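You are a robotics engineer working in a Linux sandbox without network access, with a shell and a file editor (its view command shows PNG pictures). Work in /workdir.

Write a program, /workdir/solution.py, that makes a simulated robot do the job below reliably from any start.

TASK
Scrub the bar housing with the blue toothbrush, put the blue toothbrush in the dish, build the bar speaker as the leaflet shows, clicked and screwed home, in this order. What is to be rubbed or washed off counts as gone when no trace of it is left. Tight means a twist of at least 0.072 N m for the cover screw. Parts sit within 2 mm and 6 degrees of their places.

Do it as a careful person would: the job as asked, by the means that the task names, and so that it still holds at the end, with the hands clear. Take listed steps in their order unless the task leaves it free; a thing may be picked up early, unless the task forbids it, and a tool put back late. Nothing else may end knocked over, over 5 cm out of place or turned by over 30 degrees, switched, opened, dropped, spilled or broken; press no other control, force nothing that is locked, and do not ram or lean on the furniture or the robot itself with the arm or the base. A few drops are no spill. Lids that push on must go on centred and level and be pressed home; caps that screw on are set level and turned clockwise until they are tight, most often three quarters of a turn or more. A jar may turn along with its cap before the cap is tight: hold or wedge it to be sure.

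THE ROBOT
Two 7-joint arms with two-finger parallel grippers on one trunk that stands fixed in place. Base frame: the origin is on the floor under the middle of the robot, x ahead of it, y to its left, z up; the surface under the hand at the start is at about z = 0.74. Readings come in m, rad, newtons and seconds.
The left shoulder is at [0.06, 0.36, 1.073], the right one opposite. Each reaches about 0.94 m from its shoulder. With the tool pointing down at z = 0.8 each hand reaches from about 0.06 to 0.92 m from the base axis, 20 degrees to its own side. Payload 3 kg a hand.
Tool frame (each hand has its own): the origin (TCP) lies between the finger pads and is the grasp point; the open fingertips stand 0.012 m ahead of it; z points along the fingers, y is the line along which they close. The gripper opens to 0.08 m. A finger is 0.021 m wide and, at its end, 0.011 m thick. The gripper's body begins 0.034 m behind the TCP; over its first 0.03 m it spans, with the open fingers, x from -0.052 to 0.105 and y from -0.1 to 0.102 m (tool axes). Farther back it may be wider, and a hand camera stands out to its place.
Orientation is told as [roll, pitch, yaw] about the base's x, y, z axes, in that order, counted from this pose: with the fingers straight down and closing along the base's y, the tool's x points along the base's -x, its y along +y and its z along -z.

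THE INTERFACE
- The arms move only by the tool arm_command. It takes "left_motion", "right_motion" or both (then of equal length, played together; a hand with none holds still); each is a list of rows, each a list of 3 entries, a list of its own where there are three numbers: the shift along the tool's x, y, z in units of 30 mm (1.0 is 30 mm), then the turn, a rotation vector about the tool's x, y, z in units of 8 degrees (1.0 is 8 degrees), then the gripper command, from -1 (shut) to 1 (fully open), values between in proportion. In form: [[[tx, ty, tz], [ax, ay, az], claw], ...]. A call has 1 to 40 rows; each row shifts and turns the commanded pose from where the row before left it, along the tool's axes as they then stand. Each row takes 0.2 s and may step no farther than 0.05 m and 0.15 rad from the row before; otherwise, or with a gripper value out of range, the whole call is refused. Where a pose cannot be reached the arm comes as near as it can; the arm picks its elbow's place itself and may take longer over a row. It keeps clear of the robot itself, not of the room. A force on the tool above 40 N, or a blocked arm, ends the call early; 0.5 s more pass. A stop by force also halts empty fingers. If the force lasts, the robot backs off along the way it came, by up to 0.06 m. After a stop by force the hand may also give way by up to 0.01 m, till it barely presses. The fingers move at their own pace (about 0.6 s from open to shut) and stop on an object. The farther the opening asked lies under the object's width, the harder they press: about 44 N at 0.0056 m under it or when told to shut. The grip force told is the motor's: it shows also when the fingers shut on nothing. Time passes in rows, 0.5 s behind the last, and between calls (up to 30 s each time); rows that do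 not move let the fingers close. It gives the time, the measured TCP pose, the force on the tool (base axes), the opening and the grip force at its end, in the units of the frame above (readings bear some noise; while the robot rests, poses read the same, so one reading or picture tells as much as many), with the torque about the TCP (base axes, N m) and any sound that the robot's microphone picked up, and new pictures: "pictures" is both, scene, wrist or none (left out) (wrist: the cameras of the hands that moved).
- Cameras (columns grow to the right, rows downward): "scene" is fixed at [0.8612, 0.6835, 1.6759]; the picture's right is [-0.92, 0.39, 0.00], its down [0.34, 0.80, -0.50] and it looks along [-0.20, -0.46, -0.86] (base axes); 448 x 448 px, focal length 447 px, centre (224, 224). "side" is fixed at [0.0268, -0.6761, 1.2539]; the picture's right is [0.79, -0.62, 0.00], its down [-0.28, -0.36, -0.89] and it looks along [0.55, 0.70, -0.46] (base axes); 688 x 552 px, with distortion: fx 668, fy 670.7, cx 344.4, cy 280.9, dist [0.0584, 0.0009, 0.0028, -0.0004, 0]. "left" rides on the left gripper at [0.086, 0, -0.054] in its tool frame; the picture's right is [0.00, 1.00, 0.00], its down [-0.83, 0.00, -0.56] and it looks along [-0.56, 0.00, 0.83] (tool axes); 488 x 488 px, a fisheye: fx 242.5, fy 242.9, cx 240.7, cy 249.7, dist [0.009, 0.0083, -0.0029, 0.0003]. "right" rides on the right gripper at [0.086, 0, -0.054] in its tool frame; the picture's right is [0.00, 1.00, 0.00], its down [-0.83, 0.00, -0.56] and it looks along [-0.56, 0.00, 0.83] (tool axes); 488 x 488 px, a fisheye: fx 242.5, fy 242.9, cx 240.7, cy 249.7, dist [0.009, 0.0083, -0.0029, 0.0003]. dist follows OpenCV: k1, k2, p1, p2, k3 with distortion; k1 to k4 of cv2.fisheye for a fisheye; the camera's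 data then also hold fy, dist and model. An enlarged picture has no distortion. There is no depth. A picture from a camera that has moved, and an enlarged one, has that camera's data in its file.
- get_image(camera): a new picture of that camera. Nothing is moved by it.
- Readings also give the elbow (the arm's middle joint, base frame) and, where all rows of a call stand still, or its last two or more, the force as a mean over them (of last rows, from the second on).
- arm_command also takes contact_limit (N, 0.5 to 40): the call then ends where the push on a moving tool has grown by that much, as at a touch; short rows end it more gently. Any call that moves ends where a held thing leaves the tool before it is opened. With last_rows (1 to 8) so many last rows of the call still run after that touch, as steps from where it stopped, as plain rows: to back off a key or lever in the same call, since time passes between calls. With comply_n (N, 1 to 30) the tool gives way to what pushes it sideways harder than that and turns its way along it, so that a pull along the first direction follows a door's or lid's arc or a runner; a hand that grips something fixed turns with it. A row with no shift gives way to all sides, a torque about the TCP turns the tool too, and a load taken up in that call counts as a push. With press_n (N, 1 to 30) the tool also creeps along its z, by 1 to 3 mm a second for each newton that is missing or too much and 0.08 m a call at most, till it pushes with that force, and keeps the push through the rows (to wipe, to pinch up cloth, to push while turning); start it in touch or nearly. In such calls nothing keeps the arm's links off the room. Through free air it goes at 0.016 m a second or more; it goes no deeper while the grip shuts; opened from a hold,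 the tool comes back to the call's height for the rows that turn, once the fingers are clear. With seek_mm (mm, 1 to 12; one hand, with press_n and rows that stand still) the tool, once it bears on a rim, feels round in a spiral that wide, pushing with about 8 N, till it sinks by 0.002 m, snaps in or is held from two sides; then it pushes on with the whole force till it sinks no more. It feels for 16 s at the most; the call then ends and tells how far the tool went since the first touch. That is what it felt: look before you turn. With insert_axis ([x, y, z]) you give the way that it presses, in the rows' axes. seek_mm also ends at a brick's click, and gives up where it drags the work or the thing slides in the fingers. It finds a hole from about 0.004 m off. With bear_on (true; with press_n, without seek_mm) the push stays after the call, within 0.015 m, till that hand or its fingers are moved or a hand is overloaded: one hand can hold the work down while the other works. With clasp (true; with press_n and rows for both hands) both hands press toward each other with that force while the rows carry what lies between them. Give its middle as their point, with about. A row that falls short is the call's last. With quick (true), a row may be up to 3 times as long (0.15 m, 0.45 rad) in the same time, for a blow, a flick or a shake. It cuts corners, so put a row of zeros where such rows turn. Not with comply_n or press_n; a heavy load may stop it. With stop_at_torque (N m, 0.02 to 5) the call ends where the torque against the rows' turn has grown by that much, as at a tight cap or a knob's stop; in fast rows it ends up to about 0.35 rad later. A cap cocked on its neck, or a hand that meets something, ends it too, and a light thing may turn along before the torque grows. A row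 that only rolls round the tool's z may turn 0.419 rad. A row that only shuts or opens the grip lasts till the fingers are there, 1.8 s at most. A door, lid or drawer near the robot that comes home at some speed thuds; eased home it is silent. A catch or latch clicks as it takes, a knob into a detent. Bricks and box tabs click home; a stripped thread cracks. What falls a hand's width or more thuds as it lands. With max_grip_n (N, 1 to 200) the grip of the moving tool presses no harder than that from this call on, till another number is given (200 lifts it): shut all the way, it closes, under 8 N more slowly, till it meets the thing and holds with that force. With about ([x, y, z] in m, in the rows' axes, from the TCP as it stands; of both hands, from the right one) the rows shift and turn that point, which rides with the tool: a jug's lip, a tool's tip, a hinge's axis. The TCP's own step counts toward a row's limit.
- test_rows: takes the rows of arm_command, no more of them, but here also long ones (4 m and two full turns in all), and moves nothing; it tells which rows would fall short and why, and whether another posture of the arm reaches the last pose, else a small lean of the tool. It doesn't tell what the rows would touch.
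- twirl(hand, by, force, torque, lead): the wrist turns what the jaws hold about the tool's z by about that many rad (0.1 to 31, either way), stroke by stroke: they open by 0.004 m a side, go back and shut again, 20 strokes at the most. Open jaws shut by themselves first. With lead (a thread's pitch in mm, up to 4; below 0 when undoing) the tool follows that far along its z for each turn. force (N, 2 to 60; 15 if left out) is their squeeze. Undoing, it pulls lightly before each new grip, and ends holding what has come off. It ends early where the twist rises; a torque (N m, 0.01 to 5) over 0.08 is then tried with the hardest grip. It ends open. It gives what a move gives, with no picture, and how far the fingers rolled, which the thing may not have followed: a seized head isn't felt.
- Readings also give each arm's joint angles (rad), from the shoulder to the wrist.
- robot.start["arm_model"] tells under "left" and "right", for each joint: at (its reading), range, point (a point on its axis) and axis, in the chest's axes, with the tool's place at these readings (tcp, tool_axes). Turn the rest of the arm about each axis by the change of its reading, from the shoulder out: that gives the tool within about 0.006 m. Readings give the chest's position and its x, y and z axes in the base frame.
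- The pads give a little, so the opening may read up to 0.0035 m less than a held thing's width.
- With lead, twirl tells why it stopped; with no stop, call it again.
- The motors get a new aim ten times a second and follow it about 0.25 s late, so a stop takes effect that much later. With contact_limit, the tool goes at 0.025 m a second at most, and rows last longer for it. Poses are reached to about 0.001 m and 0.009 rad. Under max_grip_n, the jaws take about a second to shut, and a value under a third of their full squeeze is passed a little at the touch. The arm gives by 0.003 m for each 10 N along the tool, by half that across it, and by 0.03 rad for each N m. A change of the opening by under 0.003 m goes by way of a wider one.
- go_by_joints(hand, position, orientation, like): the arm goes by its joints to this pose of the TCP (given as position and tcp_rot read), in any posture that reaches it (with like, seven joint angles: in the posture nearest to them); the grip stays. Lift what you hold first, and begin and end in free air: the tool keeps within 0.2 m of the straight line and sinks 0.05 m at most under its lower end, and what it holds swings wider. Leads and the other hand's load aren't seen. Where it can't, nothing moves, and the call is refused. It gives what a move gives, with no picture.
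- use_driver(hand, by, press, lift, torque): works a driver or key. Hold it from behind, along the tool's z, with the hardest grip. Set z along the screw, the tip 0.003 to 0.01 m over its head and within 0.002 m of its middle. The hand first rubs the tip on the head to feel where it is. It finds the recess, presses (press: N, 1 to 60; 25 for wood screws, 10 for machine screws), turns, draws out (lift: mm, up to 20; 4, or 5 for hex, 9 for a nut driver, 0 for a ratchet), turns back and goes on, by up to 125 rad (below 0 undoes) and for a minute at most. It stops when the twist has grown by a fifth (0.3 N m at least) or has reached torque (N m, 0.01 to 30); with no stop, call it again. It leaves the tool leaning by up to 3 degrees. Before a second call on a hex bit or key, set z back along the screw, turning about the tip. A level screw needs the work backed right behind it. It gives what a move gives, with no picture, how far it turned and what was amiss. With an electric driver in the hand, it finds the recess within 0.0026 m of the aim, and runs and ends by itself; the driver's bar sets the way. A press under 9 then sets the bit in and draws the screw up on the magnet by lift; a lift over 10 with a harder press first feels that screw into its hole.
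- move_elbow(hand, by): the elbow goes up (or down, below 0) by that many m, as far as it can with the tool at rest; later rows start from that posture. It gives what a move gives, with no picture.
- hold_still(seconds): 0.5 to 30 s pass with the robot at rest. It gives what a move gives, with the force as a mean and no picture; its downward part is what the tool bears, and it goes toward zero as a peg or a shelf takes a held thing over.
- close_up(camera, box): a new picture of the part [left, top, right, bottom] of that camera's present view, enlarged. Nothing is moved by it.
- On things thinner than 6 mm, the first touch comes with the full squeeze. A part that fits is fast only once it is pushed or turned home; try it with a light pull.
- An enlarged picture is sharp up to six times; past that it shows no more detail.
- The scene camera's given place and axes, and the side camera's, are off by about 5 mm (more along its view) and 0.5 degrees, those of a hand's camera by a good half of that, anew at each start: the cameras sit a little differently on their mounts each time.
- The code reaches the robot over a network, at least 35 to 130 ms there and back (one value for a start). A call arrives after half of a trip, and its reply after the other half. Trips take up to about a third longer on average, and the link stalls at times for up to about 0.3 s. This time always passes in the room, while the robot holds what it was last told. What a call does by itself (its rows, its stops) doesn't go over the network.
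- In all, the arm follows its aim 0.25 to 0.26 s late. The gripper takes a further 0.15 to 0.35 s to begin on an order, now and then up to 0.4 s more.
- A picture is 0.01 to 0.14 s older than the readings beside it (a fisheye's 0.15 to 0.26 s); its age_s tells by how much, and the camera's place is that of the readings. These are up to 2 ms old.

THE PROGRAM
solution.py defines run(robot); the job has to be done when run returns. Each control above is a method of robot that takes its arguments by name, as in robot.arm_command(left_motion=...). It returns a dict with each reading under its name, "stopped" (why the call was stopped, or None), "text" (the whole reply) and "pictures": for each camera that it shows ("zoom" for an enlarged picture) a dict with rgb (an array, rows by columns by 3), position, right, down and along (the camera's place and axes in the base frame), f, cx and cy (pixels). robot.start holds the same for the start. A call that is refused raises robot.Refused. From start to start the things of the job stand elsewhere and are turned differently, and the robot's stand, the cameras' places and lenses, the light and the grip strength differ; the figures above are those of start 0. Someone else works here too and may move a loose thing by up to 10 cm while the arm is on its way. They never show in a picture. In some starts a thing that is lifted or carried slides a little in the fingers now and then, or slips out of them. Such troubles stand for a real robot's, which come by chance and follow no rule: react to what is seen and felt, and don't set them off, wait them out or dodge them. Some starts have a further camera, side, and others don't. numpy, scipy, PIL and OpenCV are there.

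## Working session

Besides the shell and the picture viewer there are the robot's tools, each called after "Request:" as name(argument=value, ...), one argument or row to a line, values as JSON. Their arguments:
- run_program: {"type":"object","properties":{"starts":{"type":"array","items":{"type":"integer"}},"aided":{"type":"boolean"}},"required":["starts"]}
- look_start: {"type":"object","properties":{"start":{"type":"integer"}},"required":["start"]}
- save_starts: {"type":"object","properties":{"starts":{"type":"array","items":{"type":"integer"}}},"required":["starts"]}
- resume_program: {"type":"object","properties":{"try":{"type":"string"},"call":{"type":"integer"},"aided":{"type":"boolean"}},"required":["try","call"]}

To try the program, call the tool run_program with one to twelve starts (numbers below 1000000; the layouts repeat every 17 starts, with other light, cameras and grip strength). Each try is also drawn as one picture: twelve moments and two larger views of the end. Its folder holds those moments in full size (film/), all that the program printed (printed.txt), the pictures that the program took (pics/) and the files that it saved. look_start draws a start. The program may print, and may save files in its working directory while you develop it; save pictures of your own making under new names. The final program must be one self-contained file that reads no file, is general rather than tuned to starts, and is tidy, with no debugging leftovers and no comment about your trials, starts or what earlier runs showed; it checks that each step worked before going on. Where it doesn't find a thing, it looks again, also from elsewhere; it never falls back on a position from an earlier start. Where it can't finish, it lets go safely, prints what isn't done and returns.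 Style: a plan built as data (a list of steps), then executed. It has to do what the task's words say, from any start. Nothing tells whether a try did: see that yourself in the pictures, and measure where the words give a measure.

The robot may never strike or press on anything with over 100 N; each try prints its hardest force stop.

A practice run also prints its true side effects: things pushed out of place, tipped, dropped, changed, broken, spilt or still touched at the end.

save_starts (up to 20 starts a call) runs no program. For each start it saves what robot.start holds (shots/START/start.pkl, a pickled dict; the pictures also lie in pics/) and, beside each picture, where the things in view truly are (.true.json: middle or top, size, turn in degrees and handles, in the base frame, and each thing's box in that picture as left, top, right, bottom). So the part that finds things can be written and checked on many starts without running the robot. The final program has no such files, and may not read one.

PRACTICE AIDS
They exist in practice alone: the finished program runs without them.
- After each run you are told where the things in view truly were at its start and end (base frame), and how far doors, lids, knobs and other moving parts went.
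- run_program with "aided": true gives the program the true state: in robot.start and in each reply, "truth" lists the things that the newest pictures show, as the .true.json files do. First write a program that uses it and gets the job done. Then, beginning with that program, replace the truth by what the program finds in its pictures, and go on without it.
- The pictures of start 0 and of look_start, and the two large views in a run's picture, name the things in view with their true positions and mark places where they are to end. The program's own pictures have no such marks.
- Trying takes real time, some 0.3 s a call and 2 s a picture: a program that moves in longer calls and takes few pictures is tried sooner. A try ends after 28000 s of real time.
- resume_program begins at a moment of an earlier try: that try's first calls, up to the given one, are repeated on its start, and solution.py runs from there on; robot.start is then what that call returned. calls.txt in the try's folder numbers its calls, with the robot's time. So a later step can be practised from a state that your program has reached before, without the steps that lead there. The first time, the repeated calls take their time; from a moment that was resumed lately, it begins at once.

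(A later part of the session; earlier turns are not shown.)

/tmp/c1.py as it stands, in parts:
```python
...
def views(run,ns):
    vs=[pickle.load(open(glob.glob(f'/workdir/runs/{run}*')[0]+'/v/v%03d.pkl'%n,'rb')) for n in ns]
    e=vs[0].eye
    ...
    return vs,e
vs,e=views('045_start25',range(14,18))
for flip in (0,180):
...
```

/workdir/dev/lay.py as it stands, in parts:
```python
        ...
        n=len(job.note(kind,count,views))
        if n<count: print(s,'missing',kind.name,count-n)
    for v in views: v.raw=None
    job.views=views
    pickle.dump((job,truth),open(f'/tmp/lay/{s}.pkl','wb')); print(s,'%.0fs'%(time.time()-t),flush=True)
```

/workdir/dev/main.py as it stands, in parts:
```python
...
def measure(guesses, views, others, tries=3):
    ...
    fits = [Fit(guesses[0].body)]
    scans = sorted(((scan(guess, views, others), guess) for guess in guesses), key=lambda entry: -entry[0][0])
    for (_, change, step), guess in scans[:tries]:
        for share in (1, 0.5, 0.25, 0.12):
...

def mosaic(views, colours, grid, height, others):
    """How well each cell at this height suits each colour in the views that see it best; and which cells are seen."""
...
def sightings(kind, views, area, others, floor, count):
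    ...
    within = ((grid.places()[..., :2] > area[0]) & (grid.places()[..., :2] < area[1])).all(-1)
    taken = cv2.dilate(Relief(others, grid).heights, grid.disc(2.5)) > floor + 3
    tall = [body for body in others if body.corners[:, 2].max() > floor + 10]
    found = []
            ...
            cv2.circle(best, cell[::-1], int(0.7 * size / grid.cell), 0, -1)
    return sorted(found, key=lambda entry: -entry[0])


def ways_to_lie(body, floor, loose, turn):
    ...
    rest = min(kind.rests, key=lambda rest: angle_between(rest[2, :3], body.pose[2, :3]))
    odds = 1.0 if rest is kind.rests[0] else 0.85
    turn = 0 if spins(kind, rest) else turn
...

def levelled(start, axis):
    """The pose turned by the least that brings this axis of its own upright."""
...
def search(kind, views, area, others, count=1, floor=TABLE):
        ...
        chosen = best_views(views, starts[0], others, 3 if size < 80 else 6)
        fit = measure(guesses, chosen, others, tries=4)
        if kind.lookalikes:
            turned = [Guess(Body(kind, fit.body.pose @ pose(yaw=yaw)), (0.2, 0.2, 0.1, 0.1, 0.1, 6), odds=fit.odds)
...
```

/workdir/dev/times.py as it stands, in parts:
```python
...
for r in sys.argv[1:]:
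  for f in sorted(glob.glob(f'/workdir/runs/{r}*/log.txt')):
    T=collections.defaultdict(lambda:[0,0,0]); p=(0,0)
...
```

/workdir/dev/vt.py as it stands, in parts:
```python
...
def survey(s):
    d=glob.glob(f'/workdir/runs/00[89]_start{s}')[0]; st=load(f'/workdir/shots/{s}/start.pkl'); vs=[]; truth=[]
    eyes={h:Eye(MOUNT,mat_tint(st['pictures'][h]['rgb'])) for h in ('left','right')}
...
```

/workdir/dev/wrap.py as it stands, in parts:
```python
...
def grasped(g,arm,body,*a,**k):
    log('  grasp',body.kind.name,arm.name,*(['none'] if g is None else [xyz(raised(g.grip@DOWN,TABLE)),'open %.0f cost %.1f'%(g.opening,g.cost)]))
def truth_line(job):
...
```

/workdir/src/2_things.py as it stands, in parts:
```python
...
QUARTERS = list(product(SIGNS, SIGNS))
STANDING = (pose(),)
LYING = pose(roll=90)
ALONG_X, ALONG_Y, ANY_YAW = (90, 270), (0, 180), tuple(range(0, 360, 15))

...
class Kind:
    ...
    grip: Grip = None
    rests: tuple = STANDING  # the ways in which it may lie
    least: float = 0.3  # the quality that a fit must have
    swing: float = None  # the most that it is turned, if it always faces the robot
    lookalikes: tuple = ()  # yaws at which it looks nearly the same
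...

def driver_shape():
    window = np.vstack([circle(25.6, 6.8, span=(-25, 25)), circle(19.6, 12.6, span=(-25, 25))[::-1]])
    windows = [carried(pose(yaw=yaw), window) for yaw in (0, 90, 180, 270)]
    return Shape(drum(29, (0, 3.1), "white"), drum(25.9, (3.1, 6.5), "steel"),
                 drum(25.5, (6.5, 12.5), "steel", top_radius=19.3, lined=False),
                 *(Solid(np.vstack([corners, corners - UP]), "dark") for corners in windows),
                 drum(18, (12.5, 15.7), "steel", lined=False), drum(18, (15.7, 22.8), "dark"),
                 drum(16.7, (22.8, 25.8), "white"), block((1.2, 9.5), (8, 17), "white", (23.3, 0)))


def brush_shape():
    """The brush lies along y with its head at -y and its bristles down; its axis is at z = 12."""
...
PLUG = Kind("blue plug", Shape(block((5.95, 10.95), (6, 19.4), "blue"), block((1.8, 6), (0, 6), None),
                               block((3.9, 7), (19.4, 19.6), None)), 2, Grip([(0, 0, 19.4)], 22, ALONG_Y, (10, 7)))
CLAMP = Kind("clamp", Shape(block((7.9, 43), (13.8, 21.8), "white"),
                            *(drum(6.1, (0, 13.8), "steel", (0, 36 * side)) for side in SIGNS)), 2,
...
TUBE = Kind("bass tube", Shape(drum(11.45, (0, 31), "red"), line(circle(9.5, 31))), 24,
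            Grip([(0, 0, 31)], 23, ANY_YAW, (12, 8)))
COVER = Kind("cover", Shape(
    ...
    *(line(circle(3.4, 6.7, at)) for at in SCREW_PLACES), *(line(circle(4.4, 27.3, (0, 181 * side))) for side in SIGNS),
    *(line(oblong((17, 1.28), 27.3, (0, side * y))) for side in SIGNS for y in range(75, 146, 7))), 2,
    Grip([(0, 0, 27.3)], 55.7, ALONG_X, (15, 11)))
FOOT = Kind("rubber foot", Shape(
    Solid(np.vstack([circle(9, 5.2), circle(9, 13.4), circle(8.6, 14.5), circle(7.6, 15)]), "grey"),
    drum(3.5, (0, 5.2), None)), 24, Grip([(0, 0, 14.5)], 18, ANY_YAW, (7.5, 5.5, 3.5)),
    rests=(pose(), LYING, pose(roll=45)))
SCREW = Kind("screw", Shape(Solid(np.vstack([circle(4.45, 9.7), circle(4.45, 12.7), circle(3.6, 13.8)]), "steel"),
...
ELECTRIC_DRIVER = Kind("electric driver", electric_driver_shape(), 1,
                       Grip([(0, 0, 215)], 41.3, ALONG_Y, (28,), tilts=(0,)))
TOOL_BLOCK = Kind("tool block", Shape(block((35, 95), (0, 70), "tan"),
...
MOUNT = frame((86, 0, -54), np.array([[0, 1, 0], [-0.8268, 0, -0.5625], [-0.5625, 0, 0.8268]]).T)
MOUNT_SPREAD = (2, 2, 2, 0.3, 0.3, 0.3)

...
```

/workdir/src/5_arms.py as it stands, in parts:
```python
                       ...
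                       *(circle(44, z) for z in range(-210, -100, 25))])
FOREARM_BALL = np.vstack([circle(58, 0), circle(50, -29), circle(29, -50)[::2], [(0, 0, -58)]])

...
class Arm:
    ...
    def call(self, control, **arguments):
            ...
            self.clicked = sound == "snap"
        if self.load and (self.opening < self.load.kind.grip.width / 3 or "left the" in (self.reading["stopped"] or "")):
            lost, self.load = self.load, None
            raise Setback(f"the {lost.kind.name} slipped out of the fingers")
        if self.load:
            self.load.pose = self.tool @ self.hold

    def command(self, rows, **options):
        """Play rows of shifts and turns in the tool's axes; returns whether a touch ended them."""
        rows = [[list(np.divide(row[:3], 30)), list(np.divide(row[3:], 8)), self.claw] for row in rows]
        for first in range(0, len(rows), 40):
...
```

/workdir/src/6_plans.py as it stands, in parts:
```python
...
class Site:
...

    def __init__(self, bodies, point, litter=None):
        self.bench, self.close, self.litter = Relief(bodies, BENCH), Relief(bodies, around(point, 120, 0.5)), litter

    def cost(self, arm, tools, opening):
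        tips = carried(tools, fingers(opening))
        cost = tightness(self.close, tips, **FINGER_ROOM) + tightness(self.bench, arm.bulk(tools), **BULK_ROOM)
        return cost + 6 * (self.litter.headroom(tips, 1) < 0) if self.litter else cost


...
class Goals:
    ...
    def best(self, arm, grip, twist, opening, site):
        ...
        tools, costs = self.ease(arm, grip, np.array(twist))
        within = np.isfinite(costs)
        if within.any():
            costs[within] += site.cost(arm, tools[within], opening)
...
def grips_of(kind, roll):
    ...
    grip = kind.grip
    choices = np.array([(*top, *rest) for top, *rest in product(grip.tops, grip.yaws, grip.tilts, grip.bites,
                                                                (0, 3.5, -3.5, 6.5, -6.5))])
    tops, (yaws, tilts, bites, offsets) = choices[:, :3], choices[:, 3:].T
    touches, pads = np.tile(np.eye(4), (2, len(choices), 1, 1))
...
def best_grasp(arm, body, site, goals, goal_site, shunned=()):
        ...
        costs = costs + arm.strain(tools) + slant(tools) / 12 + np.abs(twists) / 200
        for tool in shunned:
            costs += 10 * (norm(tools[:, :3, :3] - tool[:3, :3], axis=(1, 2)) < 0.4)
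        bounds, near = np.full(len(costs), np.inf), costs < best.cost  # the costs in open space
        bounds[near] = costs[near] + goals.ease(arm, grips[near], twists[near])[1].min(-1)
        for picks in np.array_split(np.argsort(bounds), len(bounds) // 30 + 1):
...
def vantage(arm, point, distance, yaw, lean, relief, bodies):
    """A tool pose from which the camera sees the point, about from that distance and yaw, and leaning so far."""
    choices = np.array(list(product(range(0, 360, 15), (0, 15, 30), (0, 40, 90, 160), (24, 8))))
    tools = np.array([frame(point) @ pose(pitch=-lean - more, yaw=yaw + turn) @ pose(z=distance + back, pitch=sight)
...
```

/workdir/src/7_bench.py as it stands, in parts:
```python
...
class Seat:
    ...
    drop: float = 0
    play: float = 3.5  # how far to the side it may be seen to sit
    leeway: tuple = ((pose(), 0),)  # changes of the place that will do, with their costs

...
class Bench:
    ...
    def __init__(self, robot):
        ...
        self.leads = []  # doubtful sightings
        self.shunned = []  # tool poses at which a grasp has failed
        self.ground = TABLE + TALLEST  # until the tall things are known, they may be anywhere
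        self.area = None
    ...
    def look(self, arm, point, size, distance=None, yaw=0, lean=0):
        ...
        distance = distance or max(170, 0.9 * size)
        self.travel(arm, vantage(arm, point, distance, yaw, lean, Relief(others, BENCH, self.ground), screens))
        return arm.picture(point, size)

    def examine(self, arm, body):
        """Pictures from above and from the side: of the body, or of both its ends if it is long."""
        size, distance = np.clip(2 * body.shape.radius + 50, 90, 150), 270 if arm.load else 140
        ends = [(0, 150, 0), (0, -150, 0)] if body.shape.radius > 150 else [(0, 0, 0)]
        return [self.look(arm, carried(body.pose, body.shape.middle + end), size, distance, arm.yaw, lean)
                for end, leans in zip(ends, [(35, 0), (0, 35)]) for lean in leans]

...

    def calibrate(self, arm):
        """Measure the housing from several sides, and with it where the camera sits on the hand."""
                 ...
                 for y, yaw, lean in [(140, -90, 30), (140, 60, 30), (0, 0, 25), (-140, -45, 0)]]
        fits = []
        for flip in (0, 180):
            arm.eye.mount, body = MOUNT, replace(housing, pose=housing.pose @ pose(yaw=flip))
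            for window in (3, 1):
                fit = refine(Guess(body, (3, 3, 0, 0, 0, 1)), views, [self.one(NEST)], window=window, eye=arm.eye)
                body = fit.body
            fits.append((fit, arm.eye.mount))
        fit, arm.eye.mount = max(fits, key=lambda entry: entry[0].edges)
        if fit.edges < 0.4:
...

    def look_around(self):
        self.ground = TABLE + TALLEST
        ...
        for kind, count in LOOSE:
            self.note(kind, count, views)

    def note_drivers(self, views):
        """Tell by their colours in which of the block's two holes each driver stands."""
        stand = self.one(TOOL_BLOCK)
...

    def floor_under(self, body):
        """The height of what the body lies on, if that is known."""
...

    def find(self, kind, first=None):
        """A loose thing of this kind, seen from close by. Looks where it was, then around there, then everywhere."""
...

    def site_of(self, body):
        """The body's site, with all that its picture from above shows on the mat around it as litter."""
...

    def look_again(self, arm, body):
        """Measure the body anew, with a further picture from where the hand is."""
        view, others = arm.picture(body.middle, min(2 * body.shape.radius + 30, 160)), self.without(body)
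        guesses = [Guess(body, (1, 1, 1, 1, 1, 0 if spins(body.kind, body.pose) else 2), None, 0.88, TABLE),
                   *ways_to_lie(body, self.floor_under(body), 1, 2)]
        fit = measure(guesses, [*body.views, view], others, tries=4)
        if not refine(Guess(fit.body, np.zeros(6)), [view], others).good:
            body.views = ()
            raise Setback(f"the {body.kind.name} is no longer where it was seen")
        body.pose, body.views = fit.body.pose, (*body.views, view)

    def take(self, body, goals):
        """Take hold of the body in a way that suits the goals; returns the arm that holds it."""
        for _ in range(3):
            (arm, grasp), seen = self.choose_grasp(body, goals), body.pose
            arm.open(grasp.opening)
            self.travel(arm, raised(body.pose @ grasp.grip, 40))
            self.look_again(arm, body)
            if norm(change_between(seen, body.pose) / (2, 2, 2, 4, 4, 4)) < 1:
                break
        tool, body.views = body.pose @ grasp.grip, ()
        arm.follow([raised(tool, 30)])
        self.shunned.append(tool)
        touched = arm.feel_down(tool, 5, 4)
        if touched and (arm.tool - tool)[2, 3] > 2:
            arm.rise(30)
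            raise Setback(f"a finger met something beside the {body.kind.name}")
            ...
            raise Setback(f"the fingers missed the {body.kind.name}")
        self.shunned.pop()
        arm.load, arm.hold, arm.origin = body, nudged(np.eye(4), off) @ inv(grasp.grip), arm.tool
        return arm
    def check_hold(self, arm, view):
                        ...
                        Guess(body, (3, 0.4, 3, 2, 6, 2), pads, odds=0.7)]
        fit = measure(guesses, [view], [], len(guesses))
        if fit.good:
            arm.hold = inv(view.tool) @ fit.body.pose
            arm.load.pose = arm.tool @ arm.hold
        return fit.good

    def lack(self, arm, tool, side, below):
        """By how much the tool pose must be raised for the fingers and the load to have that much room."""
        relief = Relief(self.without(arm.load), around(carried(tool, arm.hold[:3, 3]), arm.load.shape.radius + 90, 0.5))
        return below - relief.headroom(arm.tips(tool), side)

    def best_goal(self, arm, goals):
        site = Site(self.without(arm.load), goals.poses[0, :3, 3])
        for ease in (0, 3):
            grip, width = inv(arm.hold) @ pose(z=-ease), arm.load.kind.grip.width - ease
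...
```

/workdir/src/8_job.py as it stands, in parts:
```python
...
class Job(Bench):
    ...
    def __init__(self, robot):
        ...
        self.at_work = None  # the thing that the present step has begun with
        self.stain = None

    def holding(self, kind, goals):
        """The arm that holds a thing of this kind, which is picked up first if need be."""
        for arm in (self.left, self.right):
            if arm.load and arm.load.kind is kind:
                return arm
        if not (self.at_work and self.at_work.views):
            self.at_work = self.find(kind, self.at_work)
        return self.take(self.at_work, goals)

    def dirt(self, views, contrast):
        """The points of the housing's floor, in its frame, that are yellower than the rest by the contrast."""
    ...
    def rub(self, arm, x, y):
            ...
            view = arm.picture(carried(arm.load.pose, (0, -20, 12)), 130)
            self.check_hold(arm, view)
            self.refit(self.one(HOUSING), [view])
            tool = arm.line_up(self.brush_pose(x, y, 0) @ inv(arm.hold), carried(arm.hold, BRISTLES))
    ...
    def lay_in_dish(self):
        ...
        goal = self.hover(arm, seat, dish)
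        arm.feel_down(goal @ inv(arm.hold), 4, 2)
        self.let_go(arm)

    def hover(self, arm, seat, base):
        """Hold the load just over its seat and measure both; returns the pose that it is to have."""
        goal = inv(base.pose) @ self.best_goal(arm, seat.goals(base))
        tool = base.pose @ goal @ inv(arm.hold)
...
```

```bash
cd /workdir; export OMP_NUM_THREADS=1; cp -r src /tmp/src_ctx6; python3 - <<'E'
import sys; sys.path.insert(0,'dev')
from ed import sub
# things
s=open('src/2_things.py').read(); a=s.index('def driver_shape'); b=s.index('def brush_shape')
s=s[:a]+'''def driver_shape():
    window = np.vstack([circle(25.15, 8.5, span=(-25, 25)), circle(19.6, 10.6, span=(-25, 25))[::-1]])
    windows = [carried(pose(yaw=yaw), window) for yaw in (0, 90, 180, 270)]
    return Shape(drum(28.95, (2.95, 3.15), "white"), drum(24.9, (0, 8.2), "steel", lined=False),
                 drum(25, (8.2, 10.4), "steel", top_radius=19.3, lined=False),
                 *(Solid(np.vstack([corners, corners - 0.2 * UP]), "dark") for corners in windows),
                 drum(17.95, (10.4, 16.3), "steel", lined=False), drum(17.95, (16.3, 23.6), "dark", lined=False),
                 drum(16.65, (23.6, 25.85), "white"), block((1.2, 9.2), (10.8, 16.85), "white", (22.8, 0)))


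'''+s[b:]
open('src/2_things.py','w').write(s)
sub('2','''    Solid(np.vstack([circle(9, 5.2), circle(9, 13.4), circle(8.6, 14.5), circle(7.6, 15)]), "grey"),
    drum(3.5, (0, 5.2), None)), 24, Grip([(0, 0, 14.5)], 18, ANY_YAW, (7.5, 5.5, 3.5)),
    rests=(pose(), LYING, pose(roll=45)))''','''    Solid(np.vstack([circle(8.9, 5.9), circle(8.9, 13.9), circle(7.95, 15.1)]), "grey"),
    Solid(np.vstack([circle(3.9, 5.9), circle(3.9, 0.8), circle(2.8, 0)]), "grey")), 24,
    Grip([(0, 0, 14.5)], 18, ANY_YAW, (7.5, 5.5, 3.5)), rests=(pose(), pose(roll=90), pose(roll=44)))''')
sub('2','''STANDING = (pose(),)
LYING = pose(roll=90)
''','')
sub('2','rests: tuple = STANDING','rests: tuple = (pose(),)')
sub('2','''None)), 2, Grip([(0, 0, 19.4)], 22, ALONG_Y, (10, 7)))''','''None)), 2,
            Grip([(0, 0, 19.4)], 22, ALONG_Y, (10, 7)), rests=(pose(), pose(pitch=90)))''')
sub('2','''Grip([(0, 0, 31)], 23, ANY_YAW, (12, 8)))''','''Grip([(0, 0, 31)], 23, ANY_YAW, (12, 8)), rests=(pose(), pose(roll=90)))''')
sub('2','''range(75, 146, 7))), 2,
    Grip([(0, 0, 27.3)], 55.7, ALONG_X, (15, 11)))''','''range(75, 146, 7))), 1,
    Grip([(0, 0, 27.3)], 55.7, ALONG_X, (15, 11)), swing=90)''')
sub('2','Grip([(0, 0, 215)], 41.3, ALONG_Y, (28,), tilts=(0,))','Grip([(0, 0, 220)], 41.3, ALONG_X, (41,), tilts=(0,))')
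sub('2','MOUNT_SPREAD = (2, 2, 2, 0.3, 0.3, 0.3)','MOUNT_SPREAD = (2, 2, 4, 0.3, 0.3, 0.3)')
sub('2','if it always faces the robot','if only one of its ways round counts')
# vision
sub('4','''    scans = sorted(((scan(guess, views, others), guess) for guess in guesses), key=lambda entry: -entry[0][0])
''','''    scans = [(scan(guess, views, others), guess) for guess in guesses]
    scans.sort(key=lambda entry: -entry[0][0] * entry[1].odds)
''')
sub('4','''def mosaic(views''','''def fit_mount(body, views, others):
    """Measure a body on the table, and with it where the camera of the views sits; returns the fit and the mount."""
    eye, equations, results = views[0].eye, [], []
    eye.mount = MOUNT
    for view in views:
        point = carried(view.camera, (0, 0, 180))
        seen = measure([Guess(body, (3.5, 3.5, 4, 0, 0, 0.7), frame(point))], [view], others).body
        equations.append(np.c_[-view.camera[:3, :3], np.eye(3)[:, :2], np.radians(np.cross(UP, point - body.middle)),
                               carried(seen.pose @ inv(body.pose), point) - point])
    for system in map(np.vstack, combinations(equations, len(views) - 1)):
        *shift, x, y, yaw = np.linalg.lstsq(system[:, :-1], system[:, -1], rcond=None)[0]
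        eye.mount, fit = MOUNT @ frame(shift), Fit(replace(body, pose=nudged(body.pose, (x, y, 0, 0, 0, yaw))))
        for window in (2, 1):
            fit = refine(Guess(fit.body, (3, 3, 0, 0, 0, 1)), views, others, window=window, eye=eye)
        results.append((fit, eye.mount))
    return max(results, key=lambda result: result[0].edges)


def mosaic(views''')
sub('4','''    taken = cv2.dilate(Relief(others, grid).heights, grid.disc(2.5)) > floor + 3
''','''    relief = Relief(others, grid)
    taken = (relief.under(grid.places(), 2.5) > floor + 3) | (relief.heights < floor - 3)
''')
sub('4','''def levelled(''','''def other_rests(body, floor):
    """Guesses for all the ways in which a small body may lie at its place, if it has several."""
    kind = body.kind
    return [Guess(Body(kind, pose(*body.middle[:2], floor, yaw=yaw) @ resting(kind, rest)),
                  (1.5, 1.5, 0.1, 0.1, 0.1, 0) if spins(kind, rest) else (1.5, 1.5, 0.3, 1.5, 1.5, 9),
                  odds=1.0 if rest is kind.rests[0] else 0.9)
            for rest in kind.rests if len(kind.rests) > 1 for yaw in ([0] if spins(kind, rest) else range(0, 360, 30))]


def levelled(''')
sub('4',"odds = 1.0 if rest is kind.rests[0] else 0.85","odds = 1.0 if rest is kind.rests[0] else 0.9")
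sub('4','''    fits = []
    size = kind.shape.radius
    for score, x, y, yaw, rest in sightings(kind, views, area, others, floor, count + 3):
        sure = [fit for fit in fits if fit.quality > kind.least + 0.15]
        if len(sure) >= count and all(norm(fit.body.middle[:2] - (x, y)) > size for fit in sure):
            continue
        flips = [0] if kind.turns == 2 or kind.swing or spins(kind, rest) else [0, 180]
''','''    fits, size = [], kind.shape.radius
    for score, x, y, yaw, rest in sightings(kind, views, area, others, floor, count + 3):
        sure = [fit for fit in fits if fit.quality > kind.least + 0.15]
        if len(sure) >= count and all(norm(fit.body.middle[:2] - (x, y)) > size for fit in sure):
            continue
        flips = [0] if kind.turns == 2 or kind.swing or kind.lookalikes or spins(kind, rest) else [0, 180]
''')
sub('4',"fit = measure(guesses, chosen, others, tries=4)\n        if kind.look","fit = measure(guesses + other_rests(starts[0], floor), chosen, others, tries=5)\n        if kind.look")
sub('4','''    return sorted(found, key=lambda entry: -entry[0])
''','''    found.sort(key=lambda entry: -entry[0])
    return [entry for k, entry in enumerate(found)
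            if all(norm(np.subtract(entry[1:3], better[1:3])) > 0.3 * size for better in found[:k])]
''')
# arms
sub('5','''        if self.load and (self.opening < self.load.kind.grip.width / 3 or "left the" in (self.reading["stopped"] or "")):
            lost, self.load = self.load, None
            raise Setback(f"the {lost.kind.name} slipped out of the fingers")
        if self.load:
            self.load.pose = self.tool @ self.hold
''','''        if self.load:
            kind, self.load.pose = self.load.kind, self.tool @ self.hold
            if self.opening < kind.grip.width / 3 or "left the" in (self.reading["stopped"] or ""):
                self.open(kind.grip.width + 2)
                raise Setback(f"the {kind.name} slipped out of the fingers")
''')
sub('5','''FOREARM_BALL =''','''HAND_CORNERS = np.vstack([box_skin((-22, -103, -112), (22, 103, -34), 300), box_skin((75, -18, -84), (111, 18, -47), 300)])
FOREARM_BALL =''')
# plans
sub('6','''    def __init__(self, bodies, point, litter=None):
        self.bench, self.close, self.litter = Relief(bodies, BENCH), Relief(bodies, around(point, 120, 0.5)), litter

    def cost(self, arm, tools, opening):
        tips = carried(tools, fingers(opening))
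        cost = tightness(self.close, tips, **FINGER_ROOM) + tightness(self.bench, arm.bulk(tools), **BULK_ROOM)
        return cost + 6 * (self.litter.headroom(tips, 1) < 0) if self.litter else cost
''','''    def __init__(self, bodies, point, litter):
        self.bench, self.close, self.litter = Relief(bodies, BENCH), Relief(bodies, around(point, 120, 0.5)), litter

    def admits(self, tools, opening):
        """A quick test of tool poses, by the corners of the hand and of the fingertips."""
        tips = [(x, y * (opening / 2 + out), 12) for x in (-9, 9) for y in SIGNS for out in (0, 11.5)]
        return (self.bench.headroom(carried(tools, HAND_CORNERS), 7) > BULK_ROOM["least"]) & \\
            (self.close.headroom(carried(tools, tips), 0.5) > FINGER_ROOM["least"])

    def cost(self, arm, tools, opening):
        tips, bulk = carried(tools, fingers(opening)), arm.bulk(tools)
        cluttered = (self.litter.headroom(tips) < 0) | (self.litter.headroom(bulk, 6) < 0)
        return tightness(self.close, tips, **FINGER_ROOM) + tightness(self.bench, bulk, **BULK_ROOM) + 6 * cluttered
''')
sub('6','''        within = np.isfinite(costs)
''','''        within = np.isfinite(costs) & site.admits(tools, opening)
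        costs[~within] = np.inf
''')
sub('6','''    choices = np.array([(*top, *rest) for top, *rest in product(grip.tops, grip.yaws, grip.tilts, grip.bites,
                                                                (0, 3.5, -3.5, 6.5, -6.5))])
''','''    tilts = grip.tilts + (60, -60, 75, -75, 90, -90) * (len(kind.rests) > 1)
    choices = np.array([(*top, *rest) for top, *rest in product(grip.tops, grip.yaws, tilts, grip.bites,
                                                                (0, 3.5, -3.5, 6.5, -6.5))])
''')
sub('6','''        for tool in shunned:
            costs += 10 * (norm(tools[:, :3, :3] - tool[:3, :3], axis=(1, 2)) < 0.4)
        bounds, near = np.full(len(costs), np.inf), costs < best.cost  # the costs in open space
''','''        costs += 5 * np.any([norm(tools[:, :3, :3] - tool[:3, :3], axis=(1, 2)) < 0.4 for tool in shunned], axis=0)
        near = (costs < best.cost) & np.any([site.admits(tools, width + 2 * gap) for gap, _ in GAPS], axis=0)
        bounds = np.full(len(costs), np.inf)  # the costs in open space
''')
sub('6',"(0, 40, 90, 160), (24, 8))))","(0, 40, 90, 160), sights)))")
sub('6','''    choices = np.array(list(product(range(0, 360, 15)''','''    sights = (8,) if arm.load else (24, 8)  # between the fingers' direction and the line of sight
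    choices = np.array(list(product(range(0, 360, 15)''')
E
python3 - <<'E'
import re
s=open('/workdir/src/7_bench.py').read()
def rep(a,b,n=1):
    global s
    assert s.count(a)==n,(a,s.count(a)); s=s.replace(a,b)
def between(a,b,new):
    global s
    i=s.index(a); j=s.index(b,i); s=s[:i]+new+s[j:]
rep('''    play: float = 3.5  # how far to the side it may be seen to sit
''','''    slack: float = 1.2  # how far above its place it may be felt to stop
    play: float = 3.5  # how far to the side it may be seen to sit
''')
rep('''        self.shunned = []  # tool poses at which a grasp has failed
''','''        self.litter = Relief([], BENCH)  # whatever else is seen on the mat
        self.shunned = []  # tool poses of the grasps that the present step has tried
        self.veer = 0  # the yaw that is added to all looks, so that each try of a step sees things from elsewhere
''')
rep('''        self.travel(arm, vantage(arm, point, distance, yaw, lean, Relief(others, BENCH, self.ground), screens))
        return arm.picture(point, size)
''','''        relief = Relief(others, BENCH, self.ground)
        self.travel(arm, vantage(arm, point, distance, yaw + self.veer, lean, relief, screens))
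        view = arm.picture(point, size)
        view.hand += [replace(arm.load)] if arm.load else []
        return view
''')
rep('''    def examine(self, arm, body):''','''    def examine(self, arm, body, turn=0):''')
rep('''size, distance, arm.yaw, lean)
                for end''','''size, distance, yaw, lean)
                for end''')
rep('''        ends = [(0, 150, 0), (0, -150, 0)] if body.shape.radius > 150 else [(0, 0, 0)]
''','''        ends, yaw = [(0, 150, 0), (0, -150, 0)] if body.shape.radius > 150 else [(0, 0, 0)], arm.yaw + turn
''')
between('    def calibrate(self, arm):','    def look_around','''    def note_litter(self, views, low, high):
        """Note what the views show on the mat between these corners, apart from the known bodies."""
        grid = Grid(BENCH.low + np.multiply(BENCH.index(low), BENCH.cell), high, BENCH.cell)
        maps, seen = mosaic(views, ["mat"], grid, TABLE + 8, self.bodies)
        bare = Relief(self.bodies, grid).under(grid.places(), 4) == TABLE
        strange = cv2.morphologyEx((seen & bare & (maps["mat"] < 0.1)).astype(np.uint8), cv2.MORPH_OPEN, grid.disc(2))
        self.litter.heights[BENCH.index(grid.places()[seen | ~bare])] = TABLE + 16.0 * strange[seen | ~bare]
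        self.litter.widened.clear()

    def calibrate(self, arm):
        """Measure the housing from several sides, and with it where the camera sits on the hand."""
        housing = self.mounted[0]
        views = [self.look(arm, carried(housing.pose, (0, arm.side * y, 20)), 150, 180, yaw, lean)
                 for y, yaw, lean in [(140, -90, 30), (140, 60, 30), (0, 0, 25), (-140, -45, 0)]]
        fit, arm.eye.mount = max((fit_mount(replace(housing, pose=housing.pose @ pose(yaw=flip)), views,
                                            [self.one(NEST)]) for flip in (0, 180)), key=lambda entry: entry[0].edges)
        if fit.edges < 0.45 or norm(change_between(MOUNT, arm.eye.mount)[3:]) > 1.3:
            arm.eye.mount = MOUNT
            raise Setback(f"the {arm.name} camera's pictures of the housing do not agree")
        housing.pose, housing.views = fit.body.pose, housing.views + tuple(views)

''')
rep('''            self.note(kind, count, views)

''','''            self.note(kind, count, views)
        self.note_litter(views, *self.area)

''')
between('    def floor_under','    def find(self','''    def floors(self, point, reach, *without):
        """The heights of the wide surfaces within that reach of the point, the widest first."""
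        wide = [body for body in self.without(*without) if body.shape.radius > 100 and body.kind is not LEAFLET]
        heights = Relief(wide, around(point, reach, 1)).heights
        levels, counts = np.unique(heights // 4, return_counts=True)
        return [float(np.median(heights[heights // 4 == levels[k]])) for k in np.argsort(-counts)
                if counts[k] > 0.04 * heights.size]

    def inspect(self, lead, reach):
        """Look down on the lead's place; returns the thing, if it is within that reach, as one of the bodies."""
        self.bodies, kind = self.without(lead), lead.kind
        size = 2 * (kind.shape.radius + reach) + 30
        view = self.look(self.arms_for(lead.middle)[0], lead.middle, size)
        area = np.clip(lead.middle[:2] + [[-reach], [reach]], *self.area)
        fits = [fit for floor in self.floors(lead.middle, reach)
                for fit in search(kind, [view], area, self.bodies, floor=floor) if fit.good]
        found = [fit.body for fit in sorted(fits, key=lambda fit: -fit.quality)[:1]]
        self.bodies += found
        self.note_litter([view], lead.middle - size / 2, lead.middle + size / 2)
        return found[0] if found else None

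''')
between('    def site_of','    def look_again','''    def choose_grasp(self, body, goals, shunned):
        """The arm that is to take the body to one of the goals, and its grasp; or None."""
        site = Site(self.bodies, body.middle, self.litter)
        goal_site = Site(self.without(body), goals.poses[0, :3, 3], self.litter)
        for arm in self.arms_for(body.middle):
            if grasp := best_grasp(arm, body, site, goals, goal_site, shunned):
                return arm, grasp

''')
between('    def look_again','        tool, body.views = body.pose @ grasp.grip','''    def look_again(self, arm, body):
        """Measure the body anew, with a further picture from where the hand is."""
        view, others = arm.picture(body.middle, min(2 * body.shape.radius + 30, 160)), self.without(body)
        floor = self.floors(body.middle, 4, body)[0]
        guesses = [Guess(body, (1, 1, 1, 1, 1, 0 if spins(body.kind, body.pose) else 2), None, 0.88, TABLE),
                   *ways_to_lie(body, floor, 1, 2), *other_rests(body, floor)]
        fit = measure(guesses, [*body.views, view], others, tries=6)
        if not refine(Guess(fit.body, np.zeros(6)), [view], others).good:
            body.views = ()
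            raise Setback(f"the {body.kind.name} is no longer where it was seen")
        body.pose, body.views = fit.body.pose, (*body.views, view)

    def take(self, body, goals):
        """Take hold of the body in a way that suits the goals; returns the arm that holds it, or None if none can."""
        shunned = list(self.shunned)
        for _ in range(3):
            if not (choice := self.choose_grasp(body, goals, shunned)):
                return None
            (arm, grasp), seen = choice, body.pose
            self.shunned.append(body.pose @ grasp.grip)
            arm.open(grasp.opening)
            self.travel(arm, raised(body.pose @ grasp.grip, 40))
            self.look_again(arm, body)
            if norm(change_between(seen, body.pose) / (2, 2, 2, 4, 4, 4)) < 1:
                break
''')
rep('''        self.shunned.append(tool)
''','')
rep('''        self.shunned.pop()
''','')
rep('''        fit = measure(guesses, [view], [], len(guesses))
        if fit.good:
            arm.hold = inv(view.tool) @ fit.body.pose
            arm.load.pose = arm.tool @ arm.hold
        return fit.good
''','''        fit = measure(guesses, [view], [], len(guesses))
        if fit.edges < 0.4:
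            slid = [Guess(replace(arm.load, pose=pads @ pose(pitch=pitch) @ pose(z=-8) @ arm.hold),
                          (4, 0.5, 4, 3, 5, 3), pads) for pitch in range(-30, 31, 15)]
            fit = max(fit, measure(slid, [view], []), key=lambda fit: fit.edges)
        if fit.edges > 0.35:
            arm.hold = inv(view.tool) @ fit.body.pose
            arm.load.pose = arm.tool @ arm.hold
        return fit.edges > 0.35
''')
rep("site = Site(self.without(arm.load), goals.poses[0, :3, 3])\n","site = Site(self.without(arm.load), goals.poses[0, :3, 3], self.litter)\n")
s+='''
    def free_spot(self, arm):
        """A place on the mat that is within easy reach of the arm and has much room around it."""
        places, heights = BENCH.places(TABLE), np.maximum(Relief(self.bodies, BENCH).heights, self.litter.heights)
        heights[((places[..., :2] < self.area[0]) | (places[..., :2] > self.area[1])).any(-1)] += 10
        room = np.min([BENCH.cell * cv2.distanceTransform((heights < TABLE + high).astype(np.uint8), cv2.DIST_L2, 3)
                       - more for high, more in [(1, 0), (25, 50), (60, 130)]], axis=0)
        worth = np.minimum(room, 70) - 0.1 * np.abs(norm((places - arm.shoulder)[..., :2], axis=-1) - 450)
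        return places[np.unravel_index(worth.argmax(), worth.shape)]

    def set_aside(self, body):
        """Move the body to a free spot, and stand it up there if the hand can turn it so far."""
        arm = self.arms_for(body.middle)[0]
        spot = self.free_spot(arm)
        self.note_litter([self.look(arm, spot, 260)], spot - 130, spot + 130)
        spot = self.free_spot(arm)
        poses = np.array([frame(spot) @ pose(yaw=yaw) @ resting(body.kind, rest)
                          for rest in body.kind.rests for yaw in range(0, 360, 15)])
        poses = poses[poses[:, 0, 2] > -0.01]
        goals = Goals(poses, angle_between(poses[:, :3, 2], UP) / 12)
        if not (arm := self.take(body, goals)):
            raise Setback(f"neither hand can take the {body.kind.name} as it lies")
        goal = self.best_goal(arm, goals)
        self.travel(arm, raised(goal, 15) @ inv(arm.hold))
        self.check_hold(arm, arm.picture(body.middle, 2 * min(body.shape.radius, 50) + 50))
        arm.feel_down(raised(goal, -3) @ inv(arm.hold))
        self.let_go(arm)
'''
open('/workdir/src/7_bench.py','w').write(s)

s=open('/workdir/src/8_job.py').read()
between('''        if not (self.at_work and self.at_work.views):''','    def dirt','''        for _ in range(3):
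            if not (self.at_work and self.at_work.views):
                self.at_work = self.find(kind, self.at_work)
            if arm := self.take(self.at_work, goals):
                return arm
            self.set_aside(self.at_work)
        raise Setback(f"neither hand can bring the {kind.name} to its place")

''')
rep('''        self.stain = None

''','''        self.stain = None
        self.driver_place = None  # in the tool block's frame

''')
rep('''        arm.feel_down(goal @ inv(arm.hold), 4, 2)
        self.let_go(arm)
''','''        arm.feel_down(goal @ inv(arm.hold), 4, 2)
        self.let_go(arm)
        grid = around(dish.middle, 130, 1)
        maps, _ = mosaic([self.look(arm, dish.middle, 270)], ["blue"], grid, TABLE + 12, [])
        within = (np.abs(carried(inv(dish.pose), grid.places())[..., :2]) < (31, 115)).all(-1)
        if (maps["blue"][within] > 0.5).sum() < 150:
            raise Setback("the toothbrush is not in the dish")
''')
rep('''        self.check_hold(arm, view)
        if not self.refit(base, [view])''','''        if not self.check_hold(arm, view) and not self.veer:
            raise Setback(f"the {seat.kind.name} does not sit in the fingers as it should")
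        if not self.refit(base, [view])''')
rep("[2, 3] < 1.2\n","[2, 3] < seat.slack\n")
between('''        part.pose = base.pose @ place
        views = self.examine''','    def mount','''        tilt, round_ = min(40 / part.shape.radius, 1), part.kind.turns == 24
        for turn in (0, 100):
            part.pose = base.pose @ place
            views = self.examine(arm, part, turn)
            self.refit(base, views)
            part.pose = base.pose @ place
            guesses = [Guess(part, (1.2, 1.2, 0.5, tilt, tilt, 0 if round_ else 1.5)),
                       Guess(part, (4, 4, 4, 6 * tilt, 6 * tilt, 0 if round_ else 5), odds=0.8)]
            fit = measure(guesses, views, self.without(part, arm.load))
            miss, high = change_between(part.pose, fit.body.pose), (fit.body.corners - part.corners)[:, 2].max()
            if fit.good:
                part.pose, part.views = fit.body.pose, tuple(views[::-1])
                if norm(miss[:2]) < play and high < 1.8 and norm(miss[3:]) < 5.5:
                    return True
        return False

''')
rep('''        tool.pose = fit.body.pose
        self.take(tool, Goals(tool.pose[None], np.zeros(1)))
''','''        tool.pose = fit.body.pose
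        self.driver_place = levelled(inv(stand.pose) @ tool.pose, UP)[:3, :3]
        if self.take(tool, Goals(tool.pose[None], np.zeros(1))) is not self.right:
            raise Setback("the right hand cannot take the electric driver")
''')
rep('''        self.refit(cover, [view])
        fit = measure([Guess(screw, (0.7, 0.7, 0.1, 2, 2, 0))]''','''        fit = measure([Guess(screw, (1, 1, 0.1, 2, 2, 0))]''')
rep("press=10, lift=4)","press=10, lift=4, torque=0.2)")
rep('''TOOL_BLOCK, (0, 42, 6))
''','''TOOL_BLOCK, (0, 42, 6), slack=5, leeway=[(frame(axes=self.driver_place), 0)])
''')
rep("(0, 0, 30.7), push=6","(0, 0, 31.1), push=6")
between('def carry_out','    print("The job is done.")','''def carry_out(job, name, action, *arguments):
    """Do one step of the plan, with further tries after setbacks; returns whether it is done."""
    job.at_work, job.shunned = None, []
    for job.veer in (0, 60, -60, 120, -120, 30):
        try:
            action(job, *arguments)
            return True
        except Setback as setback:
            print(f"{name}: {setback}")
    return False


def run(robot):
    job = Job(robot)
    for number, step in enumerate(PLAN):
        if not carry_out(job, *step):
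            carry_out(job, *PLAN[-1])
            print("Not done:", "; ".join(name for name, *_ in PLAN[number:-1]))
            return
''')
rep('''        self.park(self.left)
        self.park(self.right)
''','''        for arm in (self.left, self.right):
            if arm.load:
                self.put_back(arm)
            self.park(arm)
''')
open('/workdir/src/8_job.py','w').write(s)
E
bash dev/build.sh; cat > /tmp/c3.py <<'E'
exec(open('/tmp/c1.py').read().split("vs,e=views")[0])
rng=np.random.default_rng(0)
for run,H in [('041',(515,70)),('045_start22',(515,70)),('045_start25',(415,70)),('045_start28',(615,20))]:
    L=open(glob.glob(f'/workdir/runs/{run}*')[0]+'/log.txt').read().split('\n'); pics=[]
    for l in L:
        if '  pic ' in l: pics.append(int(l.split()[4][1:]))
        if 'calib' in l:
            vs,e=views(run,pics[-4:])
            for k in range(2):
                t=time.time(); b=Body(HOUSING,pose(*(H+rng.normal(0,3,2)),TABLE,yaw=rng.normal(0,1.2)))
                f,m=fit_mount(b,vs,[Body(NEST,b.pose)]); print(run,xyz(b.pose)[[0,1,5]],xyz(f.body.pose)[[0,1,5]],change_between(np.eye(4),inv(MOUNT)@m),'%.2f %.1fs'%(f.edges,time.time()-t))
E
python3 /tmp/c3.py
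```

```text
041 [515.38  69.6    0.77] [515.17  70.01  -0.04] [ 0.86 -1.6   2.42  0.03 -0.01  0.09] 0.65 2.4s
041 [515.31  68.39   0.43] [515.17  70.01  -0.04] [ 0.86 -1.6   2.42  0.03 -0.01  0.09] 0.65 2.0s
041 [518.91  72.84  -0.84] [515.08  70.02   0.01] [-0.22  0.77 -1.49 -0.13 -0.13  0.08] 0.65 2.3s
041 [511.2   68.13   0.05] [515.08  70.02   0.01] [-0.19  0.78 -1.5  -0.13 -0.14  0.08] 0.64 2.1s
045_start22 [508.02  69.34  -1.5 ] [515.05  69.91  -0.05] [-0.01  1.04 -3.68 -0.16 -0.08 -0.  ] 0.64 2.3s
045_start22 [512.8   68.37  -0.38] [515.05  69.93  -0.05] [-0.05  1.14 -3.66 -0.12 -0.06 -0.01] 0.63 2.0s
045_start22 [516.23  73.13  -0.15] [515.08  69.79  -0.05] [ 1.15 -0.92  1.72  0.18  0.03 -0.25] 0.62 2.3s
045_start22 [519.1   68.     0.42] [515.07  69.79  -0.05] [ 1.09 -1.03  1.74  0.15  0.05 -0.24] 0.62 2.0s
045_start25 [417.71  70.28  -0.89] [414.98  70.1    0.  ] [-0.63  0.57 -3.67  0.28  0.14  0.11] 0.64 2.2s
045_start25 [412.23  68.63   0.26] [414.98  70.1    0.  ] [-0.61  0.59 -3.67  0.29  0.13  0.11] 0.64 2.0s
045_start25 [411.97  69.37  -0.19] [414.67  70.1   -0.01] [ 1.62  1.17  6.09 -0.17 -0.15  0.22] 0.65 2.3s
045_start25 [416.62  70.64   0.43] [414.67  70.1   -0.01] [ 1.62  1.17  6.09 -0.17 -0.15  0.22] 0.65 2.0s
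045_start28 [613.04  19.61   0.94] [614.83  19.68   0.04] [-2.22 -0.92 -4.35 -0.04  0.42  0.25] 0.64 2.2s
045_start28 [619.48  16.22   1.82] [614.84  19.69   0.04] [-2.28 -0.95 -4.35 -0.04  0.45  0.25] 0.65 2.0s
045_start28 [619.04  22.34   0.32] [614.9   19.78  -0.04] [-0.93 -1.63  6.32  0.09  0.17  0.34] 0.65 2.3s
045_start28 [614.06  24.37   2.35] [614.9   19.78  -0.04] [-0.83 -1.64  6.31  0.08  0.14  0.32] 0.65 2.0s
```

```bash
cd /workdir; export OMP_NUM_THREADS=1; sed -i 's/fit.edges < 0.45 or/fit.edges < 0.5 or/' src/7_bench.py; bash dev/build.sh
python3 - <<'E'
s=open('/workdir/dev/lay.py').read()
s=s.replace("""if n<count: print(s,'missing',kind.name,count-n)""","""if n<count: print(s,'missing',kind.name,count-n,'leads',[(xyz(b.pose)-np.r_[H[:2],0,0,0,0]).round(0).tolist() for b in job.leads if b.kind is kind])""").replace("    for v in views: v.raw=None","    job.note_litter(views,*job.area)\n    for v in views: v.raw=None")
open('/workdir/dev/lay.py','w').write(s)
E
(python3 dev/lay.py 0 1 2 3 4 5 6 7 8 > /tmp/lay/a.txt 2>&1 &  python3 dev/lay.py 9 10 11 12 13 14 15 16 > /tmp/lay/b.txt 2>&1; wait); cat /tmp/lay/a.txt /tmp/lay/b.txt
```

```text
Still running in the background as job /tmp/bash_jobs.1000/eab3dbf36c5a (pid 7337).
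```

```bash
cd /workdir; cat > dev/plan.py <<'E'
"""plan.py layouts: offline grasp planning for every part"""
import sys; sys.path.insert(0,'/workdir/dev')
import wrap; from wrap import *
def show(g): return 'none' if g is None else '%s open %.0f cost %.1f'%(xyz(raised(g.grip@DOWN,TABLE)).round(0),g.opening,g.cost)
for s in map(int,sys.argv[1:]):
    job,truth=pickle.load(open(f'/tmp/lay/{s}.pkl','rb')); st=pickle.load(open(f'/workdir/shots/{s}/start.pkl','rb'))
    for a in (job.left,job.right): a.reading=st
    H=job.one(HOUSING); t0=time.time(); worst=0
    def test(b,goals):
        global worst
        t=time.time(); c=job.choose_grasp(b,goals,[]); t=time.time()-t
        rel=(xyz(b.pose)-np.r_[H.pose[:2,3],0,0,0,0]).round(0)
        if c is None or c[1].cost>float(os.environ.get('C',6)) or t>4:
            print(s,b.kind.name,rel,*([c[0].name,show(c[1]),'tool',xyz(b.pose@c[1].grip@DOWN)[3:].round(0)] if c else ['NONE']),'%.1fs'%t,flush=True)
        if c is None:
            arm=job.arms_for(b.middle)[0]; spot=job.free_spot(arm)
            poses = np.array([frame(spot) @ pose(yaw=yaw) @ resting(b.kind, rest) for rest in b.kind.rests for yaw in range(0, 360, 15)]); poses = poses[poses[:, 0, 2] > -0.01]
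            t=time.time(); c=job.choose_grasp(b,Goals(poses, angle_between(poses[:, :3, 2], UP) / 12),[]); print('    aside',spot[:2]-H.pose[:2,3],show(c and c[1]),'%.1fs'%(time.time()-t))
        return c
    try:
        b=job.one(BRUSH); c=test(b,Goals(job.brush_pose(0,-55,0)[None],np.zeros(1)))
        g=Seat(BRUSH, DISH, (0, 0, 4), leeway=IN_DISH).goals(job.one(DISH)); arm=c[0]
        cost,goal=g.best(arm,c[1].grip,np.array(0.),12.5,Site(job.without(b),g.poses[0,:3,3],job.litter)); b.pose=goal
        if cost>8: print(s,'dish cost %.1f'%cost)
    except Exception as e: print(s,'brush',repr(e))
    for name,act,*seat in PLAN[3:22]:
        if not seat: continue
        seat=seat[0]; bs=[x for x in job.without(*job.mounted) if x.kind is seat.kind]
        goals=seat.goals(job.one(seat.base))
        if bs: b=bs[0]; test(b,goals)
        else: b=Body(seat.kind,pose()); job.bodies.append(b); print(s,'no',seat.kind.name)
        b.pose=raised(goals.poses[0],-seat.drop); job.mounted.append(b)
    tool=job.one(ELECTRIC_DRIVER); c=test(tool,Goals(tool.pose[None],np.zeros(1)))
    if c:
      for b in job.mounted[-4:]:
        seat = Seat(ELECTRIC_DRIVER, SCREW, (0, 0, 13.8), leeway=[(lean @ pose(yaw=yaw), cost) for lean, cost in DRIVER_LEANS for yaw in range(0, 360, 45)])
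        g=seat.goals(b); cost,goal=g.best(job.right,c[1].grip,np.array(0.),41,Site(job.without(tool),g.poses[0,:3,3],job.litter))
        if cost>2: print(s,'driver at',b.pose[:2,3],'cost %.1f'%cost,xyz(goal)[3:])
    print(s,'done %.0fs'%(time.time()-t0),flush=True)
E
sleep 60; cat /tmp/lay/a.txt /tmp/lay/b.txt
```

```text
0 69s
1 69s
2 66s
3 65s
4 missing screw 1 leads [[335.0, -29.0, -0.0, -0.0, -0.0, 0.0], [336.0, -41.0, -0.0, 0.0, -0.0, -0.0], [346.0, -147.0, 9.0, 79.0, 0.0, -2.0], [333.0, -3.0, -0.0, 0.0, -0.0, -0.0], [338.0, -64.0, -0.0, -0.0, -0.0, 0.0], [351.0, -184.0, 5.0, 79.0, -0.0, -1.0], [351.0, -196.0, 3.0, 79.0, 0.0, 1.0]]
4 66s
5 64s
6 70s
7 missing screw 2 leads [[321.0, -111.0, 3.0, 79.0, 0.0, 4.0], [320.0, -117.0, 9.0, -0.0, 0.0, -0.0]]
7 68s
8 missing blue plug 1 leads [[433.0, 446.0, 0.0, 0.0, -0.0, -179.0], [423.0, 409.0, 0.0, 0.0, -0.0, 177.0]]
8 70s
9 69s
10 67s
11 66s
12 67s
13 65s
14 66s
15 69s
16 missing blue plug 1 leads [[430.0, 397.0, 0.0, -0.0, -0.0, 30.0], [440.0, 455.0, 0.0, -0.0, 0.0, -30.0], [422.0, 445.0, 9.0, -0.0, 0.0, 148.0]]
16 68s
```

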